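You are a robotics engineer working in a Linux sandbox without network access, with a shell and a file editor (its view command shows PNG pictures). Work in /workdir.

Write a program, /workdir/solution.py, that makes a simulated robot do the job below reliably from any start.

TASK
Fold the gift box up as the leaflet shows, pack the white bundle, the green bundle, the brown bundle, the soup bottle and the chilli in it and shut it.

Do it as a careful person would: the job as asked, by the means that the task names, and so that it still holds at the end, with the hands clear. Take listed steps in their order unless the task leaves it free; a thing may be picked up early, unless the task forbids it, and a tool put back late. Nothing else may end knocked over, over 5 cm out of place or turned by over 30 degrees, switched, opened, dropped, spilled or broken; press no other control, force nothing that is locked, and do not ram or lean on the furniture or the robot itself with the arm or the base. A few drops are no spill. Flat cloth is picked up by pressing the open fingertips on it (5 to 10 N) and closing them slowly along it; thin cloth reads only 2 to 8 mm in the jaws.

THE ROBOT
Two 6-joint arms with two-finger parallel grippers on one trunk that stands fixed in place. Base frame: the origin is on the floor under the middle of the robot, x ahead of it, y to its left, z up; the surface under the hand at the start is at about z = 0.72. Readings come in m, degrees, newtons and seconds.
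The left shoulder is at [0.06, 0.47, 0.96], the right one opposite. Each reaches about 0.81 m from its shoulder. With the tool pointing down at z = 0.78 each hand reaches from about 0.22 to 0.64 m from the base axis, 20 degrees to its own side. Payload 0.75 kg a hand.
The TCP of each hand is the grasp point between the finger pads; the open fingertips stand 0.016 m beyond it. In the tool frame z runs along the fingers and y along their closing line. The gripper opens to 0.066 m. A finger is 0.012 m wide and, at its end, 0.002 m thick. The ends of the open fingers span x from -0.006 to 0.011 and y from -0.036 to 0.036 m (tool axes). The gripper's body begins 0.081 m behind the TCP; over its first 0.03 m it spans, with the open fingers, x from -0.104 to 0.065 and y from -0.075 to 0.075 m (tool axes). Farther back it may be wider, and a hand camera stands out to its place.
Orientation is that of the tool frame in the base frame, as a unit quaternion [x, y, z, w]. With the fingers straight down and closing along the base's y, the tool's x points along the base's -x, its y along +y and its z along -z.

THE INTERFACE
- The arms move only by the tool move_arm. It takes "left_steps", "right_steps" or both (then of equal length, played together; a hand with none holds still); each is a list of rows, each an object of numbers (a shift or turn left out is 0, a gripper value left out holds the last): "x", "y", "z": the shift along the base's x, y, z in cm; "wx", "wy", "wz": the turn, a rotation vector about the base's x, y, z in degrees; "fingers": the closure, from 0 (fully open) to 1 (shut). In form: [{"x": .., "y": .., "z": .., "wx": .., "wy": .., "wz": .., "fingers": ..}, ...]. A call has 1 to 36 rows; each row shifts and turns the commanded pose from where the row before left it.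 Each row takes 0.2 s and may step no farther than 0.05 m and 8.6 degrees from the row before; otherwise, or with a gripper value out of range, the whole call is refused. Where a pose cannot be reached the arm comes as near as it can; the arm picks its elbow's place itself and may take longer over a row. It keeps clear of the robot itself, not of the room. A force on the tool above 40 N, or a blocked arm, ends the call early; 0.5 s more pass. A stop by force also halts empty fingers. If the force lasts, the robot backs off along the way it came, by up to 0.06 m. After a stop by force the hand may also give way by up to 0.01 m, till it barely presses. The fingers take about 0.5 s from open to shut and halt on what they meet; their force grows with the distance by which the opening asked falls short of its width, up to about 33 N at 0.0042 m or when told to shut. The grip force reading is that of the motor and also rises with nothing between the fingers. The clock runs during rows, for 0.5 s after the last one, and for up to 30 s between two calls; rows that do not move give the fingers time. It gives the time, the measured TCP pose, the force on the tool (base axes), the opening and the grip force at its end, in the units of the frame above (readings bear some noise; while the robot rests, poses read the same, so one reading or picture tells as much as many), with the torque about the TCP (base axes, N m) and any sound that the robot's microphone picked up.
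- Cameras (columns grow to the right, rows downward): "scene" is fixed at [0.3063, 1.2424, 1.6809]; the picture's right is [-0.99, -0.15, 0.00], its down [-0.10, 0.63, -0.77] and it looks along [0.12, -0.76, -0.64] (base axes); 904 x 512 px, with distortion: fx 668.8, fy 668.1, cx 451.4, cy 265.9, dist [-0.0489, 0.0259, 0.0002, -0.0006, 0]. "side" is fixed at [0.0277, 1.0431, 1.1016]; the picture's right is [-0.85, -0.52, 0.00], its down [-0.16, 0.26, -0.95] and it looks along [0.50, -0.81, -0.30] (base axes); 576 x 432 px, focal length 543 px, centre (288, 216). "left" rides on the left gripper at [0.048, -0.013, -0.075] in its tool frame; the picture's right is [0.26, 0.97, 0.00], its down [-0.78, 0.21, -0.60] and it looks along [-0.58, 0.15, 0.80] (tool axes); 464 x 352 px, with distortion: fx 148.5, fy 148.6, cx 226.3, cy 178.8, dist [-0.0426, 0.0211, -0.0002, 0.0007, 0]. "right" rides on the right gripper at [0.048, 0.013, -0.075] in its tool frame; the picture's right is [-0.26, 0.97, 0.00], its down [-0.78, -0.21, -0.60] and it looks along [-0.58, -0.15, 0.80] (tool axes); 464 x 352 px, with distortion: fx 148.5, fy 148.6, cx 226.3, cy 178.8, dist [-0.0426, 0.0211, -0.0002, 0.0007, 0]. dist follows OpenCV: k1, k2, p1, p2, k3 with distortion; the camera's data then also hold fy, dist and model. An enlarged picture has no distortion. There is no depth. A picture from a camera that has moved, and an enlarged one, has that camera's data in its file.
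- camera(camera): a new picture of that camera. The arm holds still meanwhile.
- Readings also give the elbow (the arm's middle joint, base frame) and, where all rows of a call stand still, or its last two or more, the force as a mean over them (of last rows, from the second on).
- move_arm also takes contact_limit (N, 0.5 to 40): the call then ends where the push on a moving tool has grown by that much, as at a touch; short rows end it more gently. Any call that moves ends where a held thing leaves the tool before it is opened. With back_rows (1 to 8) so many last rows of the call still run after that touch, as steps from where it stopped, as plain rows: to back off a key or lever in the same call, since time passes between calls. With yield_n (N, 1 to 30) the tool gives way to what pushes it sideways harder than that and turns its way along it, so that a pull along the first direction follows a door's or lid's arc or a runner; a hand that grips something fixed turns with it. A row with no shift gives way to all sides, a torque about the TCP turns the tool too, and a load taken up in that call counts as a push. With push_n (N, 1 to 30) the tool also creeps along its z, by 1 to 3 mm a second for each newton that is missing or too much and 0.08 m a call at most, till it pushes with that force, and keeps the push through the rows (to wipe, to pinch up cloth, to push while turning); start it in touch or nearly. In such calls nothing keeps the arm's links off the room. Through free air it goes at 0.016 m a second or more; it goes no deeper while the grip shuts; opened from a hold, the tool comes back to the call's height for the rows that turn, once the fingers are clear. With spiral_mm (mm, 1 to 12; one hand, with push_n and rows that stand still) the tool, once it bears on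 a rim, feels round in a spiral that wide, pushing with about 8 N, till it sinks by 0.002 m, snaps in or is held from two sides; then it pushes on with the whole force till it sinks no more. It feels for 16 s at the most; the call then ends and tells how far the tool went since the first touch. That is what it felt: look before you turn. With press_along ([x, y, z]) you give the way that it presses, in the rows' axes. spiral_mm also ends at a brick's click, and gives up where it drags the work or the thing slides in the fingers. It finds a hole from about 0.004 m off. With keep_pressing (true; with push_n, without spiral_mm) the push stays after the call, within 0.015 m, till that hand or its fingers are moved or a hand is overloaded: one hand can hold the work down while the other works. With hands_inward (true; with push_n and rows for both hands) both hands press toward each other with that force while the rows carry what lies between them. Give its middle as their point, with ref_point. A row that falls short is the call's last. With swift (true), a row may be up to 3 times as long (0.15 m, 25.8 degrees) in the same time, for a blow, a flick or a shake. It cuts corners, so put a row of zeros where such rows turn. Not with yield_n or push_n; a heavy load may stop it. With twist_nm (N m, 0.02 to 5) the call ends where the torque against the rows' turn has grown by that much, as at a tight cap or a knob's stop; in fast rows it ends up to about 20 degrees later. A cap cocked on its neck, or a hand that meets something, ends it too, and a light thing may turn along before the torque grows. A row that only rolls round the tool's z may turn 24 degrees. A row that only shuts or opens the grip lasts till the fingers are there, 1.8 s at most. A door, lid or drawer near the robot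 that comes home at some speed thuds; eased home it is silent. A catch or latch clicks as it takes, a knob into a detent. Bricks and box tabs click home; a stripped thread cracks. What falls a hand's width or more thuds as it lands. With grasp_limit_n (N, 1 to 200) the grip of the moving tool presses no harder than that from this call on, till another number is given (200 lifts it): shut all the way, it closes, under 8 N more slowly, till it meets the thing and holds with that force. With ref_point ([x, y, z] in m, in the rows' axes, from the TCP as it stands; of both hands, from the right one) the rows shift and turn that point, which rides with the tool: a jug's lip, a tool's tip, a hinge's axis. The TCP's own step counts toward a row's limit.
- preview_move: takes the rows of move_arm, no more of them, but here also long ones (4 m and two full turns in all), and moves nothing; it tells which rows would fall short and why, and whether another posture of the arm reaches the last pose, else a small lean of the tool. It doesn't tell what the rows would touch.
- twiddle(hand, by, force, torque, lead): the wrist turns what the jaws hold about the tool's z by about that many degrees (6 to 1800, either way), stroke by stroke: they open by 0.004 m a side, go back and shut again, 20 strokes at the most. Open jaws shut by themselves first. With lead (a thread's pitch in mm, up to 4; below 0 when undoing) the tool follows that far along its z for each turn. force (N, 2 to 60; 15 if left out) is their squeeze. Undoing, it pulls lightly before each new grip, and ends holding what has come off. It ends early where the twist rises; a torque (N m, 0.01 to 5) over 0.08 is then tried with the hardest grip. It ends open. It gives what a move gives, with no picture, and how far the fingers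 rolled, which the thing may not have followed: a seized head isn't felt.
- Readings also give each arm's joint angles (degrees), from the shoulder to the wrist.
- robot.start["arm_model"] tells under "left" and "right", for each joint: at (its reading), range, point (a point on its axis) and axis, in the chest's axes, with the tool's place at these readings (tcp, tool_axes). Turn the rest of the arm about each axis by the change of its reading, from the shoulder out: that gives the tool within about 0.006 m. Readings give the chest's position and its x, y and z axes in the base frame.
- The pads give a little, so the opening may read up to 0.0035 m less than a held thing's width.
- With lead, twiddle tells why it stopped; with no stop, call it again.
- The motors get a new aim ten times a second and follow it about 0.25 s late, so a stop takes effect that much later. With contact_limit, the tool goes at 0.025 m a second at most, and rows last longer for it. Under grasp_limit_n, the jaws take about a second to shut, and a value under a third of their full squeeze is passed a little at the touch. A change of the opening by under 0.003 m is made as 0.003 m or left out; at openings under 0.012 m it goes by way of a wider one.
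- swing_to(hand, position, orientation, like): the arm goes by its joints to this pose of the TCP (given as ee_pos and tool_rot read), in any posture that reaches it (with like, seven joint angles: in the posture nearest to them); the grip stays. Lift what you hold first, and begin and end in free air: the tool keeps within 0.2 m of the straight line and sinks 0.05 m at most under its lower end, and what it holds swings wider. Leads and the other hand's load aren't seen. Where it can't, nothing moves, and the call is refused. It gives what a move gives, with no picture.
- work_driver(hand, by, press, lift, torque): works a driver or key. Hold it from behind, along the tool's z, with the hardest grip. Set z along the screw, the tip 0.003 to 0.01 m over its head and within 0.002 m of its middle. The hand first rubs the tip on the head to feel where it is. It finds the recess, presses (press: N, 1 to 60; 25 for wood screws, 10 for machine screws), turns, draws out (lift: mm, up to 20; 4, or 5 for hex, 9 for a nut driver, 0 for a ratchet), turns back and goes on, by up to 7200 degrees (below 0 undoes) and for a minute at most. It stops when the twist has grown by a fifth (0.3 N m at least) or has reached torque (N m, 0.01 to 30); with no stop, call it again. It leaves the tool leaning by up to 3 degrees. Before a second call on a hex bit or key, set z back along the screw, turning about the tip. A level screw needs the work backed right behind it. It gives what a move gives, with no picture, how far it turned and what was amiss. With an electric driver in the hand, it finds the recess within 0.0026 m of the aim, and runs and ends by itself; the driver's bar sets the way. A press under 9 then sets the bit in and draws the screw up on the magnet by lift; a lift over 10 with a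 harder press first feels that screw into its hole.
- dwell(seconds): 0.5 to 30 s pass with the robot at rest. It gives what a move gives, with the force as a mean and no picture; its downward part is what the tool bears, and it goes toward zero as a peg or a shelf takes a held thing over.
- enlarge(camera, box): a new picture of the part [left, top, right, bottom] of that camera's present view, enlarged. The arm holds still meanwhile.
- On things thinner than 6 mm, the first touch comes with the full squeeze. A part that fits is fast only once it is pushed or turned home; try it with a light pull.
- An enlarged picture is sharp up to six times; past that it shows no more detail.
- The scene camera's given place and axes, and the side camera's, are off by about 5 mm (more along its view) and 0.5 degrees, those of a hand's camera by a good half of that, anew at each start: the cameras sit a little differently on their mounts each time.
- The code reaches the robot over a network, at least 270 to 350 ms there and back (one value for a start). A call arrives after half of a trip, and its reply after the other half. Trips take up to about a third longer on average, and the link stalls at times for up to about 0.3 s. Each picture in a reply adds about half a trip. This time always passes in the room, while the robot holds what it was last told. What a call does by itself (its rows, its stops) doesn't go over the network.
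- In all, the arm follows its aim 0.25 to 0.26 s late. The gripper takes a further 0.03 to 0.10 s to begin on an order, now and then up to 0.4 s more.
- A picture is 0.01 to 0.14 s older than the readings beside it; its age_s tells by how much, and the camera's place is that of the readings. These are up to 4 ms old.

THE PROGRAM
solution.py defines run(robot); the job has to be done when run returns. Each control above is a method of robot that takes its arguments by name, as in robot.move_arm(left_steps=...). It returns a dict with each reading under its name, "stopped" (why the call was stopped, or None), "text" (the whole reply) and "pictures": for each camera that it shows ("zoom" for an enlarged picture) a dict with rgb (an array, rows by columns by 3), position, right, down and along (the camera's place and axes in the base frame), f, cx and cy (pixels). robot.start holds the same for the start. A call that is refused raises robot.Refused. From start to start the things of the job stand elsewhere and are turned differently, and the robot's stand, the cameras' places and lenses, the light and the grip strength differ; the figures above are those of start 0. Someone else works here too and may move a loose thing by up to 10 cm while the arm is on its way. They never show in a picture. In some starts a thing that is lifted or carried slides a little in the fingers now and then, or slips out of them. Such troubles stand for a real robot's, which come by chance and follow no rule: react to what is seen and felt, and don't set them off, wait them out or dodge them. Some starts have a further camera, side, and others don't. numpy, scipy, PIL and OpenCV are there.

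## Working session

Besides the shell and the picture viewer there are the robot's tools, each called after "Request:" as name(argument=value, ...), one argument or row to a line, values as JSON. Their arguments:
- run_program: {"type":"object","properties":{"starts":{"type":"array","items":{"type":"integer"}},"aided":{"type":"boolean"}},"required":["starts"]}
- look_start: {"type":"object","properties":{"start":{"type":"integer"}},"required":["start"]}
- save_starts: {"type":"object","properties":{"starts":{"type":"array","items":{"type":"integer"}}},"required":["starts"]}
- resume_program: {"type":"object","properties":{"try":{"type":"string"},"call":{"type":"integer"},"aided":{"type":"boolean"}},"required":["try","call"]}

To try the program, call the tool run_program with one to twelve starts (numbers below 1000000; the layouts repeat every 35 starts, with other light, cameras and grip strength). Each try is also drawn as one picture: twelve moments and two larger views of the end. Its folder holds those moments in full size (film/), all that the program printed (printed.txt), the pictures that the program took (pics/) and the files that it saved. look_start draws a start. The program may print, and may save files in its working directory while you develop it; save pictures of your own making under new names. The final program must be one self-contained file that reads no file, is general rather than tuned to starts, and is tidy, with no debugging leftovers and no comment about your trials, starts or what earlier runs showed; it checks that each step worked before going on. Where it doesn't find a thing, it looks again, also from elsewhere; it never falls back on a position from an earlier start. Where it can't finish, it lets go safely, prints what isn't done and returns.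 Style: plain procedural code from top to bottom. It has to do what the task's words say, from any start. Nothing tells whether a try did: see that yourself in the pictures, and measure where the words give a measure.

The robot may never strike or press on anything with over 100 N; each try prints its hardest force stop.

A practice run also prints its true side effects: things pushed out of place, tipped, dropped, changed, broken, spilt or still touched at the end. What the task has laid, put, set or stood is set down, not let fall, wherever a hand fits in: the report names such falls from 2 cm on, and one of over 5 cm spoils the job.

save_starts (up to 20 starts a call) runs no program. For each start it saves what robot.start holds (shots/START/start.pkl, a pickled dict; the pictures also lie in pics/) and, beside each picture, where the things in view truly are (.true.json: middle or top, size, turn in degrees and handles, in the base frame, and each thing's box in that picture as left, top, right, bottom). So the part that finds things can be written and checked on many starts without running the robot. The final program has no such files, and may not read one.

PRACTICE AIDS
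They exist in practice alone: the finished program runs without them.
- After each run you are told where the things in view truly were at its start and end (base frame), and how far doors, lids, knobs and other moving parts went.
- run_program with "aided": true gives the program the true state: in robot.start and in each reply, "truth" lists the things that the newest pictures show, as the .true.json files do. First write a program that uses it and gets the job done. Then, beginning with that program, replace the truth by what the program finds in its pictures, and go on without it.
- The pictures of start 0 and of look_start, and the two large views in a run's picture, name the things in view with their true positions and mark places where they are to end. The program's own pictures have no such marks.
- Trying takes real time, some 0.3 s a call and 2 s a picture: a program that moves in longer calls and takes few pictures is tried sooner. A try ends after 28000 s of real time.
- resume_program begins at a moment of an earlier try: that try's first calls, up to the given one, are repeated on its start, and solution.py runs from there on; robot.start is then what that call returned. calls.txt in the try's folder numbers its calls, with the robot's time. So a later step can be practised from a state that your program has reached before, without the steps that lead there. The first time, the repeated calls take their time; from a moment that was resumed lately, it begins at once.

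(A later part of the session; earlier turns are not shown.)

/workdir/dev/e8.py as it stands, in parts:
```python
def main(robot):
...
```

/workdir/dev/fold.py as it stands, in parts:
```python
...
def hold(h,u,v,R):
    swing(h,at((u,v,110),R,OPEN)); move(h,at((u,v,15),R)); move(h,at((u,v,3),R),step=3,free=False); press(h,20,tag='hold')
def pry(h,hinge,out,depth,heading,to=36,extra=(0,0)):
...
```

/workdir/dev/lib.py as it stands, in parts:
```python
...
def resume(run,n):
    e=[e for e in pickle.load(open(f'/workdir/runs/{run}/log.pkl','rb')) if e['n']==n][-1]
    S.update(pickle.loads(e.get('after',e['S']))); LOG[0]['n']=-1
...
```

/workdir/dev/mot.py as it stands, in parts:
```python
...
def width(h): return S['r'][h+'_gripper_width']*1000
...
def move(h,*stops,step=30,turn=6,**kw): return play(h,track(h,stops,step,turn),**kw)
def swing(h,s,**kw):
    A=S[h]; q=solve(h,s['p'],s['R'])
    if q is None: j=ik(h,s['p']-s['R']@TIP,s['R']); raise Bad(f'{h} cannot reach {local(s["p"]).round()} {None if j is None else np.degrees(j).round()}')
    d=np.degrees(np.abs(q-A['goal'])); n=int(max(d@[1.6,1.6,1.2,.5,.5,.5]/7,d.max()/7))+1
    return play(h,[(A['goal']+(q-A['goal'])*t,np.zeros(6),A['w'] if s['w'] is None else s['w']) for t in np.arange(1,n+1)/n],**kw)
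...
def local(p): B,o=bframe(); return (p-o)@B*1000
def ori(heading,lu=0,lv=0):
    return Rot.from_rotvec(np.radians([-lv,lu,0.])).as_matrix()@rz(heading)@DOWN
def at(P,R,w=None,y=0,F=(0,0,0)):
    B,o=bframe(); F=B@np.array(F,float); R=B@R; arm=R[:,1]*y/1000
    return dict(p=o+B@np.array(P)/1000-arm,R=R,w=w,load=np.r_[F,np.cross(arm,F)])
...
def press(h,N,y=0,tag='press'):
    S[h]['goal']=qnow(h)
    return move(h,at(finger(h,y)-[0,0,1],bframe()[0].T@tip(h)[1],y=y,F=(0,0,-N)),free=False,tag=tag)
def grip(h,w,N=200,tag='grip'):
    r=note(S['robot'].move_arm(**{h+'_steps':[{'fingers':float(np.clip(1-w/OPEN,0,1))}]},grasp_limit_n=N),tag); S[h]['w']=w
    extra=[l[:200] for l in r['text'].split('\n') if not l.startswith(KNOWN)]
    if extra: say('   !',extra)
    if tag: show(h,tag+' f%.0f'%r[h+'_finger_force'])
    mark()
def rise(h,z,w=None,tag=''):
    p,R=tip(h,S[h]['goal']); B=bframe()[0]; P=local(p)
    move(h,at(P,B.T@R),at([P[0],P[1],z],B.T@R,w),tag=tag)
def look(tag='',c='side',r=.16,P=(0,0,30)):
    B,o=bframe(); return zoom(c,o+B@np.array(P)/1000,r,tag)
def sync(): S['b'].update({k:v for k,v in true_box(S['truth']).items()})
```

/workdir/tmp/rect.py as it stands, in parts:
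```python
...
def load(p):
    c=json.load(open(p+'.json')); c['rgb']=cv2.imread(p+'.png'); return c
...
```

```bash
cd /workdir/dev && cat lib.py kin.py box.py
```

```text
import numpy as np, pickle, time, cv2, os
from scipy.spatial.transform import Rotation as Rot
S = {}
LOG = []
OUT = []
np.set_printoptions(suppress=True,linewidth=200)
def say(*a):
    with open('out.txt','a') as f: print(*a,file=f)
def unit(v):
    v=np.asarray(v,float); return v/np.linalg.norm(v)
def rv(axis,d): return Rot.from_rotvec(unit(axis)*np.radians(d)).as_matrix()
def rx(d): return rv([1,0,0],d)
def ry(d): return rv([0,1,0],d)
def rz(d): return rv([0,0,1],d)
DOWN=np.diag([-1.,1,-1])
def tool(heading,pitch=0,roll=0,side=0): return rz(heading)@rx(side)@ry(-pitch)@DOWN@rz(roll)
def note(r,tag=''):
    if 'left_ee_pos' in r: S['r']={k:v for k,v in r.items() if k not in('pictures','truth')}
    S['n']=S.get('n',-1)+1
    if 'truth' in r:
        S.setdefault('truth',{}).update({t['name']:t for t in r['truth']}); S['now']={t['name']:t for t in r['truth']}
    LOG.append(dict(tag=tag,n=S['n'],r=S['r'],pics=r.get('pictures'),truth=r.get('truth'),S=pickle.dumps({k:v for k,v in S.items() if k not in('robot',)})))
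    return r
def pose(h,r=None):
    r=r or S['r']; return np.array(r[h+'_ee_pos']),fk(h,joints(h,r))[1]
KNOWN=('t:','left_','right_','chest','left joints','right joints','truth')
def cam(c,tag=''): return note(S['robot'].camera(camera=c),tag+':'+c)['pictures'][c]
def proj(c,P):
    d=np.asarray(P)-np.array(c['position']); x=d@np.array(c['right']); y=d@np.array(c['down']); z=d@np.array(c['along'])
    x=x/z;y=y/z
    if 'dist' in c:
        k1,k2,p1,p2,k3=c['dist']; r=x*x+y*y; g=1+k1*r+k2*r*r+k3*r**3
        x,y=x*g+2*p1*x*y+p2*(r+2*x*x), y*g+p1*(r+2*y*y)+2*p2*x*y
    return np.stack([c['f']*x+c['cx'],c.get('fy',c['f'])*y+c['cy']],-1)
def zoom(c,P,radius,tag=''):
    k=S['cams'][c]; q=proj(k,P); r=k['f']*radius/np.linalg.norm(np.array(P)-k['position']); H,W=k['shape'][:2]
    box=[max(0,q[0]-r*W/H),max(0,q[1]-r),min(W,q[0]+r*W/H),min(H,q[1]+r)]
    return note(S['robot'].enlarge(camera=c,box=[int(b) for b in box]),tag+':'+c)['pictures']['zoom']
SHORT={'front wall':'F','wall top':'T','inner wall':'I','back wall':'B','lid':'Lid','lid flap':'Flap','right side':'RS','left side':'LS','right front ear':'RF','left front ear':'LF','right back ear':'RB','left back ear':'LB','right lid wing':'RW','left lid wing':'LW'}
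def angles():
    n=S.get('now',{}); b=n.get('gift box')
    return (('box %d %d %d y%d t%d '%(*np.round(np.array(b['centre'])*1000),b['yaw'],b['tilt'])) if b else '')+' '.join('%s%d'%(v,round(n['gift box '+k]['now'])) for k,v in SHORT.items() if 'gift box '+k in n and abs(n['gift box '+k]['now'])>.5)
def resume(run,n):
    e=[e for e in pickle.load(open(f'/workdir/runs/{run}/log.pkl','rb')) if e['n']==n][-1]
    S.update(pickle.loads(e.get('after',e['S']))); LOG[0]['n']=-1
def run(robot):
    S['robot']=robot
    S['cams']={k:dict({a:b for a,b in v.items() if a!='rgb'},shape=v['rgb'].shape) for k,v in robot.start['pictures'].items()}
    if 'left_ee_pos' not in robot.start: S['r']={}
    note(robot.start,'start')
    try: main(robot)
    except Exception:
        import traceback; say(traceback.format_exc(limit=-3)[-700:])
        if S.get("dry"): raise
    finally: pickle.dump(LOG,open('log.pkl','wb'))
def mark(): LOG[-1]['after']=pickle.dumps({k:v for k,v in S.items() if k not in('robot',)})
SIGN={'left':-1,'right':1}
UPPER,FORE,HAND,BEND=0.30585,0.3,0.1997,np.radians(11.227)
FLANGE=np.array([[0,0,1.],[0,1,0],[-1,0,0]])
def Rx(a): c,s=np.cos(a),np.sin(a); return np.array([[1,0,0],[0,c,-s],[0,s,c]])
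def Ry(a): c,s=np.cos(a),np.sin(a); return np.array([[c,0,s],[0,1,0],[-s,0,c]])
def Rz(a): c,s=np.cos(a),np.sin(a); return np.array([[c,-s,0],[s,c,0],[0,0,1]])
def fk(h,q,jac=False):
    s=SIGN[h]; sh=np.array([0.06,-0.47*s,0.96])
    R1=Rz(s*q[0]); el=sh+R1@Ry(q[1]+BEND)@[0,0,UPPER]
    R3=R1@Ry(q[1]+q[2]-np.pi/2); wr=el+R3[:,0]*FORE
    R4=R3@Rx(s*q[3]); R=R4@Ry(q[4])@Rx(s*q[5])@FLANGE; p=wr+HAND*R[:,2]
    if not jac: return p,R
    ax=np.array([[0,0,s],R1[:,1],R1[:,1],s*R3[:,0],R4[:,1],s*R[:,2]]); at=np.array([sh,sh,el,wr,wr,wr])
    return p,R,np.r_[np.cross(ax,p-at).T,ax.T]
LIM=np.radians([[-175,175],[-104,70],[2,178],[-175,175],[-105,126],[-175,175]])
def ik(h,p,R,flip=False):
    s=SIGN[h]; w=np.asarray(p)-HAND*R[:,2]-[0.06,-0.47*s,0.96]
    q1=np.arctan2(w[1],w[0]); r=np.hypot(w[0],w[1]); d=np.linalg.norm(w)
    c=(d*d-UPPER**2-FORE**2)/(2*UPPER*FORE)
    if abs(c)>1: return None
    e=np.arccos(c); q2=np.arctan2(r,w[2])-np.arctan2(FORE*np.sin(e),UPPER+FORE*c)-BEND; q3=e+BEND
    M=(Rz(q1)@Ry(q2+q3-np.pi/2)).T@R@FLANGE.T
    k=-1 if flip else 1
    q5=k*np.arccos(np.clip(M[0,0],-1,1)); q4=np.arctan2(k*M[1,0],-k*M[2,0]); q6=np.arctan2(k*M[0,1],k*M[0,2])
    return np.array([s*q1,q2,q3,s*q4,q5,s*q6])
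def joints(h,r=None): return np.radians(np.delete((r or S['r'])[h+'_joint angles'],2))
TABLE=0.72; HALF=0.0015
def mirrored(half): return half+[(-u,v) for u,v in half[::-1]]
def make_panels():
    P={'floor':(None,(0,0),(1,0),mirrored([(101.5,-81.5),(101.5,81.5)])),
       'front':('floor',(0,-81.5),(-1,0),mirrored([(104,-134.7),(104,-88),(101.5,-81.5)])),
       'top':('front',(0,-134.7),(-1,0),mirrored([(99.3,-141.5),(99.3,-134.7)])),
       'inner':('top',(0,-141.5),(-1,0),mirrored([(38.5,-193.3),(40,-196.3),(72,-196.3),(73.5,-193.3),(96.3,-193.3),(99.3,-141.5)])),
       'back':('floor',(0,81.5),(1,0),mirrored([(101.6,81.5),(101.6,134.7)])),
       'lid':('back',(0,134.7),(1,0),mirrored([(97,134.7),(97,287.8)])),
       'flap':('lid',(0,287.8),(1,0),mirrored([(92.5,287.8),(80.7,333)]))}
    for n,s in(('right',1),('left',-1)):
        m=lambda pts,t=1:[(s*u,t*v) for u,v in pts][::s*t]
        P[n+' side']=('floor',(s*101.5,0),(0,-s),m([(101.5,-78.2),(155,-78.2),(155,78.2),(101.5,78.2)]))
        for e,t in((' back ear',1),(' front ear',-1)):
            P[n+e]=(n+' side',(0,t*78.2),(t,0),m([(105.3,78.2),(153.2,78.2),(153.2,119),(143,138.7),(105.3,138.7)],t))
        P[n+' wing']=('lid',(s*97,0),(0,-s),m([(97,141),(106,142.5),(114,147.5),(123,157),(133,171.5),(142.5,190),(142.5,264),(97,282.5)]))
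    return {n:(p,np.r_[h,0]/1000,np.r_[a,0.],np.array(o)/1000) for n,(p,h,a,o) in P.items()}
PANELS=make_panels(); NAMES=list(PANELS)
TRUE={'front':'front wall','top':'wall top','inner':'inner wall','back':'back wall','flap':'lid flap','right wing':'right lid wing','left wing':'left lid wing'}
def frames(b):
    F={}
    for n,(p,h,a,o) in PANELS.items():
        if p is None: F[n]=(Rz(np.radians(b['yaw'])),np.array([b['x'],b['y'],TABLE+HALF]))
        else:
            t=np.radians(b.get(n,0)); Q=Rx(t*a[0]) if a[0] else Ry(t*a[1]); R,c=F[p]; F[n]=(R@Q,c+R@(h-Q@h))
    return F
def inside(poly,pts):
    a=poly;b=np.roll(poly,-1,0); x,y=pts[:,:1],pts[:,1:2]
    cross=((a[:,1]>y)!=(b[:,1]>y))&(x<a[:,0]+(y-a[:,1])*(b[:,0]-a[:,0])/(b[:,1]-a[:,1]+1e-12))
    return cross.sum(1)%2==1
def make_rim(gap=0.005):
    out=[]
    for k,(n,(p,h,a,o)) in enumerate(PANELS.items()):
        for A,B in zip(o,np.roll(o,-1,0)):
            L=np.linalg.norm(B-A); t=(B-A)/L; m=int(L/gap)
            for s in (np.arange(m)+.5)/max(m,1): out.append([k,*(A+s*(B-A)),t[1],-t[0]])
    out=np.array(out)
    near=lambda d:np.any([inside(v[3],out[:,1:3]+d*out[:,3:5]) for v in PANELS.values()],0)
    return dict(panel=out[:,0].astype(int),at=np.c_[out[:,1:3],0*out[:,0]],out=np.c_[out[:,3:5],0*out[:,0]],crease=near(0.0003),slit=near(0.007))
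RIM=make_rim()
def rim(b):
    F=frames(b); R=np.array([F[n][0] for n in NAMES])[RIM['panel']]; c=np.array([F[n][1] for n in NAMES])[RIM['panel']]
    return np.einsum('nij,nj->ni',R,RIM['at'])+c,np.einsum('nij,nj->ni',R,RIM['out']),R[:,:,2]
def axes(c): return np.array([c['right'],c['down'],c['along']]).T
def moved(c,x):
    A=Rot.from_rotvec(x[3:6]).as_matrix()@axes(c)
    return dict(c,position=np.array(c['position'])+x[:3],right=A[:,0],down=A[:,1],along=A[:,2])
def sample(im,q):
    q=np.asarray(q,np.float32)-0.5
    return cv2.remap(im,q[...,0],q[...,1],cv2.INTER_LINEAR,borderMode=cv2.BORDER_CONSTANT,borderValue=0)
def fit_flat(c,b,x0=None,ranges=(30,12,5,3),prior=(.02,.02,.02,.1,.1,.1)):
    im=cv2.GaussianBlur(c['rgb'].astype(np.float32),(0,0),0.7)
    ch=np.log((im[...,0]+im[...,1]*.5+10)/(1.5*im[...,2]+10)); lum=im.mean(2)
    ok=cv2.erode((cv2.medianBlur(lum,5)>0.45*np.percentile(lum,85)).astype(np.float32),np.ones((3,3)))
    P,O,N=[a[~RIM['slit']] for a in rim(b)]
    x=np.zeros(6) if x0 is None else x0.copy(); xp=x.copy()
    for rg in ranges:
        k=moved(c,x); d=P-k['position']; Q=P+N*HALF*np.sign((d*O).sum(1))[:,None]
        m=(d@k['along']>0.35*np.linalg.norm(d,axis=1)); Q=Q[m]; q=proj(k,Q)
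        t=proj(k,Q+np.cross(N,O)[m]*1e-4)-q; n=np.c_[t[:,1],-t[:,0]]/np.linalg.norm(t,axis=1)[:,None]
        n*=np.sign(((proj(k,Q+O[m]*1e-4)-q)*n).sum(1))[:,None]
        s=np.arange(-rg-1.5,rg+1.51,0.5); pts=q[:,None]+s[None,:,None]*n[:,None]
        v=sample(ch,pts); g=sample(ok,pts)>.99
        resp=np.clip((v[:,:-6]-v[:,6:]-0.04)*(g[:,:-6]&g[:,6:]),0,.2)/.1; s=s[3:-3]
        J=np.stack([((proj(moved(c,x+e*1e-5),Q)-q)*n).sum(1)/1e-5 for e in np.eye(6)],1)
        dx=np.zeros(6); W0=np.diag(1/np.array(prior)**2)
        for sg in np.geomspace(rg*.6,max(1.2,rg/6),12):
            w=resp**2*np.exp(-(s-(J@dx)[:,None])**2/2/sg**2); tot=w.sum(1); tgt=(w@s)/(tot+1e-9); wt=tot/(tot+.5)/max(1,sg/3)**2
            H=J.T@(J*wt[:,None])+W0; dx=np.linalg.solve(H,J.T@(wt*tgt)+W0@(xp-x))
        x=x+dx
    return x,dict(n=wt.sum(),rms=np.sqrt((wt*(tgt-J@dx)**2).sum()/(wt.sum()+1e-9)),H=H)
def draw(c,b,k=2,im=None,col=(0,0,255)):
    if im is None: im=cv2.resize(c['rgb'][...,::-1],None,fx=k,fy=k,interpolation=cv2.INTER_CUBIC)
    P=rim(b)[0]; d=P-c['position']
    for q in proj(c,P[d@c['along']>0.3*np.linalg.norm(d,axis=1)]): cv2.circle(im,tuple(((q*k-.5)*16).astype(int)),10,col,-1,cv2.LINE_AA,4)
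    return im
def true_box(T):
    c=T['gift box']['centre']; b=dict(x=c[0],y=c[1],yaw=T['gift box']['yaw'])
    for n in NAMES[1:]:
        t=T.get('gift box '+TRUE.get(n,n))
        if t: b[n]=t['now']
    return b
```

```bash
cd /workdir/dev && cat mot.py fold.py e8.py dry.py
```

```text
TIP=np.array([0.003,0,0.016]); OPEN=66
KP=np.array([43,265,227,78,37,10.4])
class Bad(Exception): pass
def levers(h,q):
    p,R,J=fk(h,q,1); return J[2],(J[:3]+np.cross(J[3:].T,-HAND*R[:,2]).T)[2]
def sag_band(h,q):
    t,w=levers(h,q)
    return np.radians([0,2.7*w[1],2.37*w[2]-.56*t[2],2.9*t[3],4.5*t[4],0]),np.radians([.34,1.55*abs(w[1]),.19+.87*abs(w[2]),.16,.09,.32])
def qnow(h,r=None):
    q=joints(h,r); p,R,J=fk(h,q,1)
    q[:3]+=np.linalg.lstsq(J[:3,:3],np.array((r or S['r'])[h+'_ee_pos'])-p,rcond=0.05)[0]
    return q
def bent(h,q,cal=None):
    cal=S['cal'][h] if cal is None else cal
    t,w=levers(h,q)
    return cal[:6]+np.r_[0,cal[12]*w[1],cal[13]*w[2],cal[14]*t[3],cal[15]*t[4],0]
def tip(h,q=None):
    q=qnow(h) if q is None else q; p,R=fk(h,q+bent(h,q)); return p+R@TIP,R
def solve(h,p,R):
    q=ik(h,np.asarray(p)-R@TIP,R)
    if q is None: return None
    q=q-bent(h,q-bent(h,q))
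    return q if (q>LIM[:,0]+.03).all() and (q<LIM[:,1]-.03).all() and q[4]>.12 else None
def width(h): return S['r'][h+'_gripper_width']*1000
def forget(h):
    q=qnow(h); S[h]=dict(goal=q,cmd=q+sag_band(h,q)[0]*.6,load=np.zeros(6),moves=0,w=S.get(h,{}).get('w',OPEN))
def setup():
    S['cal']={h:np.zeros(16) for h in SIGN}
    for h in SIGN: forget(h)
def give(h,q,load):
    p,R,J=fk(h,q,1); return J.T@np.r_[load[:3],load[3:]+np.cross(R@TIP,load[:3])]/KP
def track(h,stops,step,turn):
    A=S[h]; p,R=tip(h,A['goal']); load=A['load']; w=A['w']; out=[]
    for s in stops:
        spin=Rot.from_matrix(s['R']@R.T).as_rotvec(); w1=w if s['w'] is None else s['w']
        k=int(np.ceil(max(1,np.linalg.norm(s['p']-p)*1000/step,np.degrees(np.linalg.norm(spin))/turn,np.linalg.norm(s['load']-load)/10)))
        for t in np.arange(1,k+1)/k:
            P,Q=p+(s['p']-p)*t,Rot.from_rotvec(spin*t).as_matrix()@R; q=solve(h,P,Q)
            if q is None: j=ik(h,P-Q@TIP,Q); raise Bad(f'{h} cannot reach {local(P).round()} {None if j is None else np.degrees(j).round()}')
            out.append((q,load+(s['load']-load)*t,w+(w1-w)*t))
        p,R,load,w=s['p'],s['R'],s['load'],w1
    return out
def play(h,tr,tag='',free=True,**kw):
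    A=S[h]; q=qnow(h) if free and not A['load'].any() else A['goal']
    sg,bd=sag_band(h,q); side=np.clip((A['cmd']-q-sg-give(h,q,A['load']))/bd,-1,1); tr=[(q,A['load'],A['w'])]+tr
    p,R=fk(h,A['cmd']); rows=[]
    for i,(j,load,w) in enumerate(tr):
        sg,bd=sag_band(h,j); side=np.clip(side+(tr[max(i,1)][0]-tr[max(i,1)-1][0])/np.radians(0.02),-1,1)
        c=np.clip(j+sg+side*bd+give(h,j,load),LIM[:,0]+.01,LIM[:,1]-.01); P,Q=fk(h,c); v=np.r_[(P-p)*100,Rot.from_matrix(Q@R.T).as_rotvec(degrees=True)]
        k=int(max(np.linalg.norm(v[:3])/4.9,np.linalg.norm(v[3:])/8.5))+1
        row=dict(zip(('x','y','z','wx','wy','wz'),map(float,v/k))); p,R=P,Q
        if w!=A['w']: row['fingers']=float(np.clip(1-w/OPEN,0,1))
        rows+=[row]*k; A.update(cmd=c,goal=j,load=load,w=w)
    for i in range(0,len(rows),36):
        r=note(S['robot'].move_arm(**{h+'_steps':rows[i:i+36]},**kw),tag)
        extra=[l[:200] for l in r['text'].split('\n') if not l.startswith(KNOWN)]
        if extra: say('   !',extra)
        if r['stopped'] or 'out of reach' in r['text']: show(h,tag); forget(h); raise Bad('stopped')
    if free and not load.any(): A['cmd']=c+(qnow(h)-j)*(0.35 if A['moves']>1 else .8); A['moves']+=1
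    if tag: show(h,tag)
    mark(); return r
def move(h,*stops,step=30,turn=6,**kw): return play(h,track(h,stops,step,turn),**kw)
def swing(h,s,**kw):
    A=S[h]; q=solve(h,s['p'],s['R'])
    if q is None: j=ik(h,s['p']-s['R']@TIP,s['R']); raise Bad(f'{h} cannot reach {local(s["p"]).round()} {None if j is None else np.degrees(j).round()}')
    d=np.degrees(np.abs(q-A['goal'])); n=int(max(d@[1.6,1.6,1.2,.5,.5,.5]/7,d.max()/7))+1
    return play(h,[(A['goal']+(q-A['goal'])*t,np.zeros(6),A['w'] if s['w'] is None else s['w']) for t in np.arange(1,n+1)/n],**kw)
def felt(h):
    q=qnow(h); p,R,J=fk(h,q,1); Jt=(J[:3]+np.cross(J[3:].T,R@TIP).T).T/KP[:,None]
    return S[h]['load'][:3]-np.linalg.lstsq(Jt,q-S[h]['goal'],rcond=None)[0]
def show(h,tag):
    p,R=tip(h); q,Q=tip(h,S[h]['goal']); B=bframe()[0]; F=B.T@np.array(S['r'][h+'_contact_force']); p,q=local(p),local(q)
    s='%s(%.0f %.0f %.1f) e(%.0f %.0f %.0f) f(%.1f %.1f %.0f) Fz%.0f w%.0f '%(h[0].upper(),*p,*(p-q),*B.T@felt(h),F[2],width(h))
    a=angles().split(); last=S.get('last',[]); say(S['n'],tag,s.replace('-0 ','0 '),' '.join(a[1:6]) if a[:6]!=last[:6] else '',' '.join(x for x in a[6:] if x not in last)); S['last']=a
def bframe(): b=S['b']; return rz(b['yaw']),np.array([b['x'],b['y'],TABLE])
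def local(p): B,o=bframe(); return (p-o)@B*1000
def ori(heading,lu=0,lv=0):
    return Rot.from_rotvec(np.radians([-lv,lu,0.])).as_matrix()@rz(heading)@DOWN
def at(P,R,w=None,y=0,F=(0,0,0)):
    B,o=bframe(); F=B@np.array(F,float); R=B@R; arm=R[:,1]*y/1000
    return dict(p=o+B@np.array(P)/1000-arm,R=R,w=w,load=np.r_[F,np.cross(arm,F)])
def finger(h,y=0):
    p,R=tip(h); return local(p+R[:,1]*y/1000)
def press(h,N,y=0,tag='press'):
    S[h]['goal']=qnow(h)
    return move(h,at(finger(h,y)-[0,0,1],bframe()[0].T@tip(h)[1],y=y,F=(0,0,-N)),free=False,tag=tag)
def grip(h,w,N=200,tag='grip'):
    r=note(S['robot'].move_arm(**{h+'_steps':[{'fingers':float(np.clip(1-w/OPEN,0,1))}]},grasp_limit_n=N),tag); S[h]['w']=w
    extra=[l[:200] for l in r['text'].split('\n') if not l.startswith(KNOWN)]
    if extra: say('   !',extra)
    if tag: show(h,tag+' f%.0f'%r[h+'_finger_force'])
    mark()
def rise(h,z,w=None,tag=''):
    p,R=tip(h,S[h]['goal']); B=bframe()[0]; P=local(p)
    move(h,at(P,B.T@R),at([P[0],P[1],z],B.T@R,w),tag=tag)
def look(tag='',c='side',r=.16,P=(0,0,30)):
    B,o=bframe(); return zoom(c,o+B@np.array(P)/1000,r,tag)
def sync(): S['b'].update({k:v for k,v in true_box(S['truth']).items()})
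UP=np.array([0,0,1.])
REST={'left':(.36,.36),'right':(.36,-.30)}
def rest(h):
    B,o=bframe(); swing(h,at(local(np.array([*REST[h],TABLE+.17])),B.T@ori(45*SIGN[h])))
def hold(h,u,v,R):
    swing(h,at((u,v,110),R,OPEN)); move(h,at((u,v,15),R)); move(h,at((u,v,3),R),step=3,free=False); press(h,20,tag='hold')
def pry(h,hinge,out,depth,heading,to=36,extra=(0,0)):
    out=np.r_[out,0.]; k=-np.sign(ori(heading)[:,1]@out)/2; lean=lambda a:ori(0,*(a*out[:2]))@DOWN.T@ori(heading,*extra); w=depth+9; inset=4
    for attempt in range(6):
        sync(); P=np.r_[hinge,0]-out*inset; R=lean(2.6)
        swing(h,at(P+80*UP,R,w,k*w)); move(h,at(P+25*UP,R,y=k*w)); move(h,at(P+10*UP,R,y=k*w),step=8)
        move(h,at(P+3*UP,R,y=k*w),step=2,free=False); press(h,20,k*w,tag=''); grip(h,0,10,tag=''); d=width(h)-depth; y=k*width(h); P=finger(h,y)
        say('   pry',hinge,'over %.1f'%d,P.round(1),finger(h,-y).round(1)); ok=False
        if -1<d<5 or S.get('dry'):
            R=lean(-to); move(h,*[at(P,lean(-a),y=y,F=-21*UP) for a in np.linspace(0,to,19)],free=False,tag='pry'); ok=width(h)>depth-7
        else: inset-=np.clip(d-2,-3,3)
        move(h,at(P,R,w,y,F=-10*UP),at(P+8*UP,R,y=y),at(P+70*UP,lean(-15),y=y),tag='pried')
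        if ok: sync(); return
    raise Bad('pry')
def bend(h,hinge,out,depth,heading,start,end,extra=(0,0),N=0):
    out=np.r_[out,0.]; y=33*np.sign(ori(heading)[:,1]@out); lean=lambda a:ori(heading,*(a*out[:2]+extra)); H=np.r_[hinge,1.5]
    ray=lambda a:out*np.cos(np.radians(a))+UP*np.sin(np.radians(a))
    P=H+out*(depth*np.cos(np.radians(start))+8)
    move(h,at(P+80*UP,lean(0),OPEN,y)); move(h,at(P+UP*max(5,depth*np.sin(np.radians(start))-16),lean(0),y=y),step=15)
    arc=lambda a:H+ray(a)*np.interp(a,[60,100],[depth,depth-12])-UP*np.interp(a,[60,100],[16,0])-1.5*ray(a+90)
    for lo,hi in((start,90),(90,end)):
        move(h,*[at(arc(a),lean(0),y=y,F=2.5*ray(max(a,60)+90)) for a in np.linspace(lo,hi,6)],step=6,free=False,tag='bend')
    if N: move(h,at(arc(end),lean(0),y=y,F=2.5*ray(end+90)-N*UP),free=False,tag='hard')
    move(h,at(arc(110),lean(0),y=y),at(arc(90),lean(0),y=y),at(arc(80)+5*out,lean(0),y=y),at(arc(80)+5*out+50*UP,lean(0),y=y),step=12,tag='bent')
def ear(h,s,t,end,heading):
    n=('left','right')[s>0]; sync(); b=S['b']; a=np.radians(b[n+' side']); e0=b[n+(' front ear',' back ear')[t>0]]
    def spot(e,z,w=None,du=1):
        Z=rz(s*t*e); return at(np.array([s*(101.5+du),t*78.2,z])+Z@[0,t*36,0],Z@ori(heading),w)
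    du=45*np.cos(a)
    swing(h,spot(e0,95,34,du)); move(h,spot(e0,36,34,du),step=15); move(h,spot(e0,36,24)); grip(h,0,25)
    move(h,*[spot(e,36) for e in np.linspace(e0,90,14)],turn=8,free=False,tag='twist')
    move(h,*[spot(e,36) for e in np.linspace(90,end,10)],turn=8,free=False,tag='twist')
    move(h,*[spot(e,36) for e in np.linspace(end,92,10)],turn=8,free=False,tag='back')
    grip(h,30,tag=''); move(h,spot(92,95),tag='eared')
def shift(h,goal):
    P=finger(h); R=bframe()[0].T@tip(h)[1]; S['b'].update(goal)
    move(h,at(P,R,F=-14*UP),step=10,free=False); move(h,at(P+(P-finger(h))*[1,1,0],R,F=-14*UP),step=5,free=False,tag='shift'); press(h,20); sync()
WORK=dict(x=.393,y=.085,yaw=5)
def pose_(p,R,w=None): return dict(p=np.array(p,float),R=R,w=w,load=np.zeros(6))
def toward(h,a,P=(0,0,0)):
    d=local(np.array([.06,-.47*SIGN[h],0]))[:2]-np.array(P)[:2]; return unit(d)*a
def slide(goal):
    h='left'; R=ori(-90); b=S['b']
    for attempt in range(4):
        sync(); P=(0,108); a=np.array([b[k] for k in goal]); d=np.array(list(goal.values()))-a
        if np.hypot(*d[:2])<.006 and abs(d[2])<2.5: return
        swing(h,at((*P,70),R,OPEN)); move(h,at((*P,15),R)); move(h,at((*P,3),R),step=3,free=False); press(h,14,tag=''); P=finger(h)
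        n=2*int(np.ceil(abs(d[2])/8)) if abs(d[2])>2 else 1; way=[]
        for i in range(1,n+1):
            b.update(zip(goal,a+d*i/n+[0,.05*((n-i)%2),0])); way.append(at(P,R,F=-14*UP))
        move(h,*way,step=12,turn=3,free=False,tag='slide')
        move(h,at(P+(P-finger(h))*[1,1,0],R,F=-14*UP),step=5,free=False,tag='slide'); press(h,0,tag=''); rise(h,60,tag='slid')
def main(robot):
    resume('023_start9',93); sync()
    rise('right',110); hold('right',0,-140,ori(90,0,-15))
    ear('left',1,1,150,-90); ear('left',-1,1,160,90); look()
    rise('right',110); rest('right')
    hold('left',0,125,ori(-90,0,10)); shift('left',dict(x=.38,y=.0,yaw=-2))
    if S.get('dry'): S['truth']['gift box'].update(centre=[.38,.0,.72],yaw=2); sync()
    ear('right',1,-1,150,90); ear('right',-1,-1,150,-90); look()
    pry('right',(0,-141.5),(0,-1),51.8,0); look()
import sys,pickle,json,runpy,os,numpy as np
from scipy.spatial.transform import Rotation as Rot
os.chdir('/workdir/tmp'); open('out.txt','w').close()
G={}; exec(open('/workdir/solution.py').read(),G)
s=int(sys.argv[1])
class Dry:
    def __init__(z):
        if len(sys.argv)>2:
            e=[e for e in pickle.load(open(f'/workdir/runs/{sys.argv[2]}/log.pkl','rb')) if e['n']==int(sys.argv[3])][-1]
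            z.start=dict(e['r'],pictures={},truth=e['truth'] or [])
        else:
            z.start=pickle.load(open(f'/workdir/shots/{s}/start.pkl','rb'))
            d=json.load(open(f'/workdir/shots/{s}/pics/000_scene.true.json')); z.start['truth']=d if isinstance(d,list) else d['things']
        z.r={k:v for k,v in z.start.items() if k not in('pictures','truth')}; z.r['text']='t:'; z.r['stopped']=None
        z.pics=pickle.load(open(f'/workdir/shots/{s}/start.pkl','rb'))['pictures']
    def move_arm(z,**k):
        for h in('left','right'):
            q=G['S'][h]['goal']; z.r[h+'_ee_pos']=G['fk'](h,q)[0]; z.r[h+'_joint angles']=np.insert(np.degrees(q),2,0)
            for row in k.get(h+'_steps',[]):
                if 'fingers' in row: z.r[h+'_gripper_width']=.066*(1-row['fingers']) if 'grasp_limit_n' not in k else .06
                assert np.linalg.norm([row.get(a,0) for a in 'xyz'])<5 and np.linalg.norm([row.get('w'+a,0) for a in 'xyz'])<8.6,row
        z.r['t']+=1+.2*max(len(k.get(h+'_steps',[])) for h in('left','right'))
        return dict(z.r)
    def dwell(z,**k): return dict(z.r)
    swing_to=move_arm
    def camera(z,camera): return dict(pictures={camera:z.pics[camera]})
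    def enlarge(z,camera,box): return dict(pictures={'zoom':z.pics[camera]})
G['S']['dry']=True; r=Dry(); G['run'](r); print('dry ok, t=%.0f'%r.r['t'])
```

View /workdir/tmp/leaf.png

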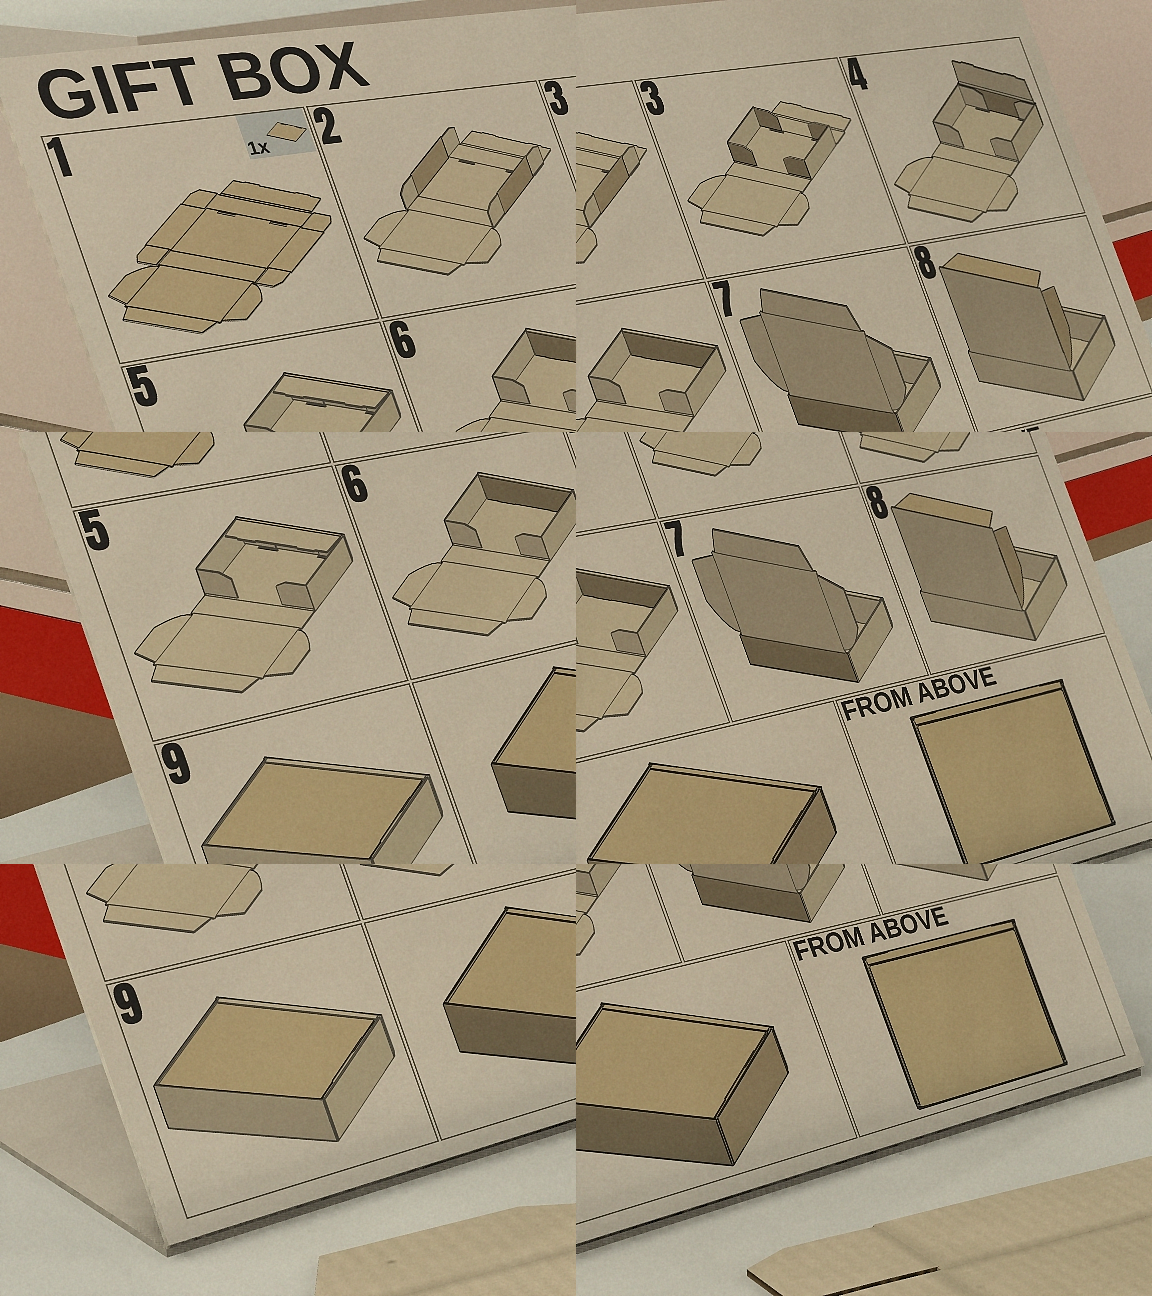

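```bash
cd /workdir && ls runs/024_start9 runs/024_start9/pics runs/024_start9/film && cat runs/024_start9/out.txt | cut -c1-160 | head -100
```

```text
runs/024_start9:
calls.txt
film
film.png
log.pkl
out.txt
pics
printed.txt
solution.py

runs/024_start9/film:
00_48s.png
01_66s.png
02_89s.png
03_110s.png
04_133s.png
05_170s.png
06_213s.png
07_254s.png
08_298s.png
09_350s.png
10_435s.png
11_494s.png

runs/024_start9/pics:
124_zoom.json
124_zoom.png
152_zoom.json
152_zoom.png
184_zoom.json
184_zoom.png
98 hold R(0 -138 4.2) e(0 0 0) f(0.6 0.7 -21) Fz20 w65  398 88 722 y8 t0 
102 grip f33 L(104 114 36.0) e(0 0 -0) f(-0.1 0.1 0) Fz0 w2   RS90 RB-1
103 twist L(65 77 36.4) e(-1 -1 0) f(-0.2 0.5 0) Fz1 w2   RB89
104 twist L(83 44 36.4) e(-1 -3 0) f(-0.5 1.1 1) Fz1 w2   F-2 I1 LS76 RB149
105 back L(65 75 36.4) e(-2 -2 0) f(-0.7 1.2 1) Fz0 w2   F-1 RB92
107 eared L(67 77 95.6) e(1 0 1) f(-0.2 0.1 -0) Fz-2 w30   RS77 LS76 RB78
111 grip f31 L(-102 114 36.2) e(1 -1 0) f(-0.1 -0.4 -1) Fz1 w2   LS89 LB-1
112 twist L(-66 79 36.1) e(1 1 0) f(-0.5 0.4 1) Fz2 w2   F-1 LS90 RB78 LB89
113 twist L(-87 47 36.3) e(3 2 0) f(-1.1 0.0 0) Fz1 w2   LS88 LB155
114 back L(-66 77 36.4) e(0 0 0) f(-0.3 0.4 0) Fz-2 w2  397 88 722 y8 t0 LS89 LB92
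116 eared L(-67 76 95.2) e(0 -1 0) f(0.0 0.3 -0) Fz-2 w30   LS76 LB83
123 hold L(0 124 6.1) e(0 0 1) f(0.3 -0.5 -22) Fz23 w66  398 88 722 y8 t0 RS77
125 shift L(4 125 5.8) e(15 17 -0) f(-1.4 -4.3 -15) Fz19 w66  386 2 722 y-1 t0 RS76
126 press L(4 124 5.8) e(0 0 1) f(0.7 -0.7 -22) Fz22 w65   
130 grip f30 R(102 -114 35.5) e(-1 0 -1) f(-0.5 -0.6 1) Fz0 w2   RS90 RF-2
131 twist R(67 -79 35.8) e(0 -1 -0) f(0.4 0.6 -0) Fz2 w2  386 2 721 y-1 t0 RF90
132 twist R(85 -49 35.6) e(0 -2 -0) f(1.3 1.7 -1) Fz1 w2  386 2 722 y-1 t0 RS89 RF150
133 back R(67 -78 35.5) e(0 -1 -0) f(0.1 0.3 0) Fz1 w2  386 2 721 y-1 t0 RS90 RF92
135 eared R(67 -76 95.0) e(1 0 -0) f(-0.8 -0.9 1) Fz-2 w30   RS77 RF79
139 grip f25 R(-103 -114 36.0) e(0 0 0) f(-0.1 -0.2 0) Fz0 w2  386 2 722 y-1 t0 LS89
140 twist R(-67 -79 35.7) e(0 -1 -0) f(-0.2 -0.3 1) Fz3 w2  386 2 721 y-1 t0 LS90 LF90
141 twist R(-56 -63 36.4) e(29 -16 0) f(-5.5 1.8 1) Fz0 w2  401 0 722 y4 t0 B-2 Lid1 LS89 LF134
142 back R(-49 -86 37.4) e(17 -9 1) f(-2.4 2.3 -2) Fz0 w2  398 0 722 y3 t0 LS88 LF88
144 eared R(-66 -77 94.1) e(0 0 -1) f(-0.4 -0.6 1) Fz-1 w30  397 0 722 y3 t0 LS75 LF72
   pry (0, -141.5) over 8.6 [  -0.8 -138.     3.1] [  -0.6 -198.3    0.5]
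152 pried R(-1 -166 80.6) e(-1 1 -0) f(0.1 -0.3 0) Fz1 w62   RF79
   pry (0, -141.5) over 8.2 [   1.1 -141.1    3.3] [   1.1 -201.     0.6]
159 pried R(2 -169 81.3) e(1 1 0) f(-0.9 -0.7 0) Fz0 w62  398 0 722 y3 t0 
   pry (0, -141.5) over 4.1 [   0.1 -144.5    3.1] [   0.4 -200.3    0.6]
166 pry R(-6 -156 4.0) e(-6 11 -16) f(-0.8 -3.1 -9) Fz10 w0  397 -2 722 y3 t0 
167 pried R(1 -173 80.3) e(1 -2 0) f(-0.5 0.0 0) Fz-2 w61  398 -1 722 y3 t0 
   pry (0, -141.5) over 6.7 [  -0.4 -144.7    2.8] [  -0.3 -203.2    0.3]
174 pried R(-2 -171 80.4) e(-1 2 0) f(-0.7 -1.1 1) Fz0 w62   
   pry (0, -141.5) over 1.0 [  -0.  -147.3    3. ] [   0.5 -200.     0.4]
181 pry R(-4 -159 3.8) e(-4 9 -15) f(-1.3 -2.9 -9) Fz9 w0   
182 pried R(1 -174 80.3) e(1 -1 1) f(-0.7 -0.2 0) Fz-1 w61  398 -1 722 y4 t0 
   pry (0, -141.5) over 7.9 [  -0.2 -146.1    3.1] [   0.4 -205.7    0.4]
189 pried R(-1 -173 80.0) e(-1 2 -1) f(-0.3 -0.6 1) Fz1 w60   
Traceback (most recent call last):
  File "solution.py", line 51, in run
    try: main(robot)
         ~~~~^^^^^^^
  File "solution.py", line 328, in main
    pry('right',(0,-141.5),(0,-1),51.8,0); look()
    ~~~^^^^^^^^^^^^^^^^^^^^^^^^^^^^^^^^^^
  File "solution.py", line 281, in pry
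    raise Bad('pry')
<run_path>.Bad: pry
```

View /workdir/start0/pics/000_scene.png

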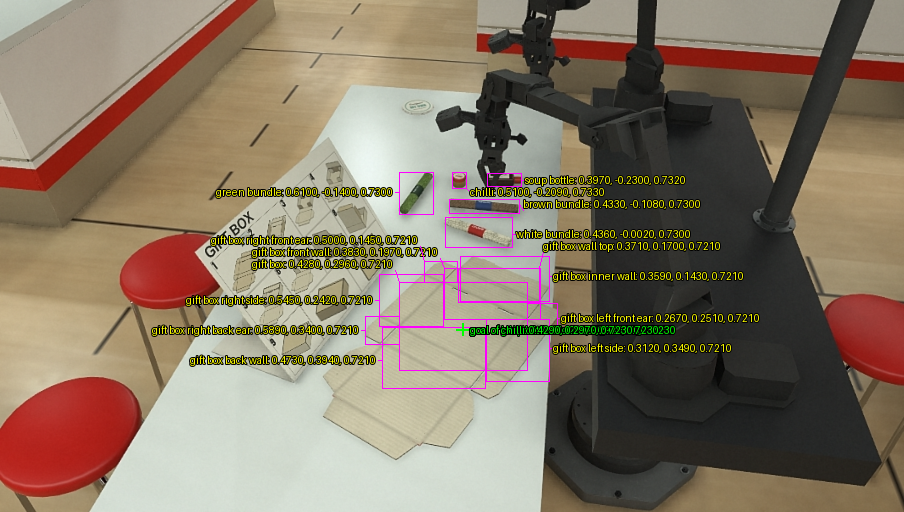

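```bash
cd /workdir && cat dev/e7.py | head -30; python3 - <<'E'
import pickle
L=pickle.load(open('runs/024_start9/log.pkl','rb'))
e=[e for e in L if e['n']==145][-1]
S=pickle.loads(e.get('after',e['S']))
for k,v in S['truth'].items():
    if 'ear' in k or 'wing' in k: continue
    print(k,{a:b for a,b in v.items() if a not in('name','box')})
E
cat runs/024_start9/calls.txt | sed -n 140,148p | cut -c1-120
```

```text
def main(robot):
    resume('015_start9',59); sync(); h='left'
    RL=ori(-90,8,5); RR=ori(90,0,-22)
    for u,z in ((140,40),(70,20),(62,12),(140,40),(70,20),(58,0),(140,40),(70,20),(58,-8),(140,40)):
        if u==140: go(h,*at(90,0,35,RL,33),step=.01,free=False)
        go(h,*at(u,0,z,RL,33),step=.008,free=False,tag=f'u{u} z{z}')
        if z<5: look(P=(70,0,30),r=.1)
    go(h,*at(70,0,20,RL,33),step=.008,free=False); go(h,*at(62,0,5,RL,33),step=.008,F=[0,0,-15]); look(P=(70,0,30),r=.1)
    note(robot.dwell(seconds=10)); say(angles())
    go(h,*at(90,0,35,RL,33),step=.01,F=[0,0,0]);go(h,*at(140,0,40,RL,33),step=.01)
    note(robot.dwell(seconds=20)); say(angles()); look()
gift box {'centre': [0.397, 0.0, 0.722], 'size': [0.203, 0.163, 0.003], 'yaw': 3.0, 'tilt': 0, 'foot_top_z': [0.72, 0.723]}
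white bundle {'centre': [0.36, -0.388, 0.73], 'size': [0.17, 0.024, 0.02], 'yaw': -7.0, 'tilt': 0, 'foot_top_z': [0.72, 0.74]}
gift box inside {'top': [0.397, 0.002, 0.723], 'size': [0.176, 0.126], 'yaw': 3.0}
green bundle {'centre': [0.341, -0.219, 0.73], 'size': [0.17, 0.024, 0.02], 'yaw': -3.0, 'tilt': 0, 'foot_top_z': [0.72, 0.74]}
brown bundle {'centre': [0.313, -0.306, 0.73], 'size': [0.17, 0.024, 0.02], 'yaw': 2.0, 'tilt': 0, 'foot_top_z': [0.72, 0.74]}
soup bottle {'centre': [0.552, -0.236, 0.732], 'size': [0.094, 0.032, 0.024], 'yaw': 88.0, 'tilt': 0, 'foot_top_z': [0.72, 0.744]}
chilli {'centre': [0.517, -0.355, 0.733], 'size': [0.036, 0.036, 0.026], 'yaw': 4.0, 'tilt': 0, 'foot_top_z': [0.72, 0.746]}
gift box left side {'centre': [0.289, -0.006, 0.747], 'moves': 'turns', 'axis': [-0.06, 1.0, 0.0], 'pivot': [0.296, -0.005, 0.721], 'now': 74.8, 'shut_open': [90.0, 0.0]}
gift box front wall {'centre': [0.404, -0.108, 0.722], 'moves': 'turns', 'axis': [-1.0, -0.06, 0.0], 'pivot': [0.402, -0.081, 0.722], 'now': 0.2, 'shut_open': [90.0, 0.0]}
gift box wall top {'centre': [0.405, -0.138, 0.722], 'moves': 'turns', 'axis': [-1.0, -0.06, 0.0], 'pivot': [0.405, -0.134, 0.722], 'now': -0.3, 'shut_open': [90.0, 0.0]}
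gift box inner wall {'centre': [0.407, -0.167, 0.722], 'handles': [[0.408, -0.185, 0.722]], 'moves': 'turns', 'axis': [-1.0, -0.06, 0.0], 'pivot': [0.406, -0.141, 0.722], 'now': 0.3, 'shut_open': [90.0, 0.0]}
gift box back wall {'centre': [0.391, 0.108, 0.721], 'moves': 'turns', 'axis': [1.0, 0.06, 0.0], 'pivot': [0.393, 0.082, 0.722], 'now': -0.0, 'shut_open': [90.0, 0.0]}
gift box right side {'centre': [0.493, 0.0, 0.747], 'moves': 'turns', 'axis': [-0.02, -1.0, 0.0], 'pivot': [0.487, 0.0, 0.721], 'now': 76.9, 'shut_open': [90.0, 0.0]}
gift box lid {'centre': [0.385, 0.211, 0.722], 'moves': 'turns', 'axis': [1.0, 0.06, 0.0], 'pivot': [0.39, 0.135, 0.721], 'now': 0.1, 'shut_open': [90.0, 0.0]}
gift box lid flap {'centre': [0.392, 0.312, 0.722], 'handles': [[0.393, 0.327, 0.722]], 'moves': 'turns', 'axis': [1.0, -0.02, 0.0], 'pivot': [0.392, 0.29, 0.722], 'now': 0.0, 'shut_open': [90.0, 0.0]}
leaflet {'centre': [0.743, 0.067, 0.853], 'size': [0.42, 0.193, 0.265], 'yaw': -81.0, 'tilt': 0, 'foot_top_z': [0.72, 0.985]}
140 365.3 s move_arm
141 368.5 s move_arm
142 371.7 s move_arm
143 372.9 s move_arm
144 374.4 s move_arm
145 374.8 s enlarge
146 377.6 s move_arm
147 379.2 s move_arm
148 380.7 s move_arm
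```

View /workdir/runs/024_start9/film/11_494s.png

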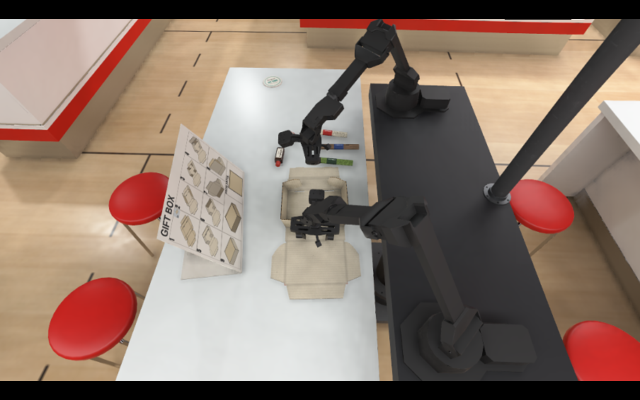

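```bash
cd /workdir/dev && python3 - <<'E'
s=open('fold.py').read()
s=s.replace('''def hold(h,u,v,R):
    swing(h,at((u,v,110),R,OPEN));''','''def hold(h,u,v,R,w=OPEN):
    swing(h,at((u,v,110),R,w));''')
s=s.replace("press(h,20,k*w,tag=''); grip(h,0,10,tag='')","press(h,12,k*w,tag=''); grip(h,0,10,tag='')")
s=s.replace("R=lean(2.6)","R=lean(3)")
s+='''
def carry(h,name,P,yaw,z=4,w=48):
    T=S['truth'][name]; C=local(np.array(T['centre'])); R=ori((T['yaw']-S['b']['yaw']+90)%180-90); Q=ori(yaw)
    swing(h,at((*C[:2],100),R,w)); move(h,at((*C[:2],30),R)); move(h,at((*C[:2],4),R),step=10); grip(h,0,12); rise(h,100)
    swing(h,at((*P,100),Q)); move(h,at((*P,z+30),Q)); move(h,at((*P,z),Q),step=10,tag='put'); grip(h,width(h)+8,tag=''); rise(h,100)
def front(h='right'):
    ray=lambda a:np.array([0,-np.cos(np.radians(a)),np.sin(np.radians(a))])
    F,T,I=np.array([0,-81.5,1.5]),np.array([0,-81.5,54.7]),np.array([0,-74.7,54.7]); R=ori(0,0,-45)
    swing(h,at((0,-207,70),R,0)); move(h,at((0,-207,5),R),step=15); move(h,at((0,-188,4),R),step=5,tag='under')
    for lo,hi in((5,45),(45,88)):
        move(h,*[at(F+np.interp(a,[0,60],[104,92])*ray(a),R,F=1.5*ray(max(a,45)+90)) for a in np.linspace(lo,hi,8)],step=10,free=False,tag='up')
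    look(P=(0,-60,50))
    R=ori(0,0,-15)
    move(h,at(T+40*ray(100),ori(0,0,-35),0,F=3*ray(190)),at(T+40*ray(120),R,50,25,F=3*ray(210)),step=4,free=False,tag='over')
    move(h,*[at(T+40*ray(a),R,y=25,F=3.5*ray(a+90)) for a in np.linspace(120,177,8)],step=6,free=False,tag='over')
    look(P=(0,-60,50))
    for lo,hi in((180,220),(220,255)):
        way=[]
        for a in np.linspace(lo,hi,7):
            P=I+34*ray(a-2); w=P[1]+84+np.interp(a,[180,210],[6,0]); way.append(at(P,ori(0,0,np.interp(a,[200,250],[-15,0])),w,w/2,F=(0,0,5*ray(a+90)[2])))
        move(h,*way,step=4,free=False,tag='down',grasp_limit_n=200)
    grip(h,0); look(P=(0,-60,30)); grip(h,30); rise(h,110,tag='risen'); look(P=(0,-40,30))
'''
open('fold.py','w').write(s)
open('e9.py','w').write('''def main(robot):
    resume('024_start9',144); sync()
    rise('left',130); carry('right','green bundle',(0,-460),0)
    pry('right',(0,-141.5),(0,-1),51.8,0)
    hold('left',0,25,ori(90,0,28),40); sync()
    front()
''')
E
./mk fold.py e9.py; python3 dry.py 9 024_start9 144
```

```text
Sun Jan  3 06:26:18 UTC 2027
dry ok, t=465
```

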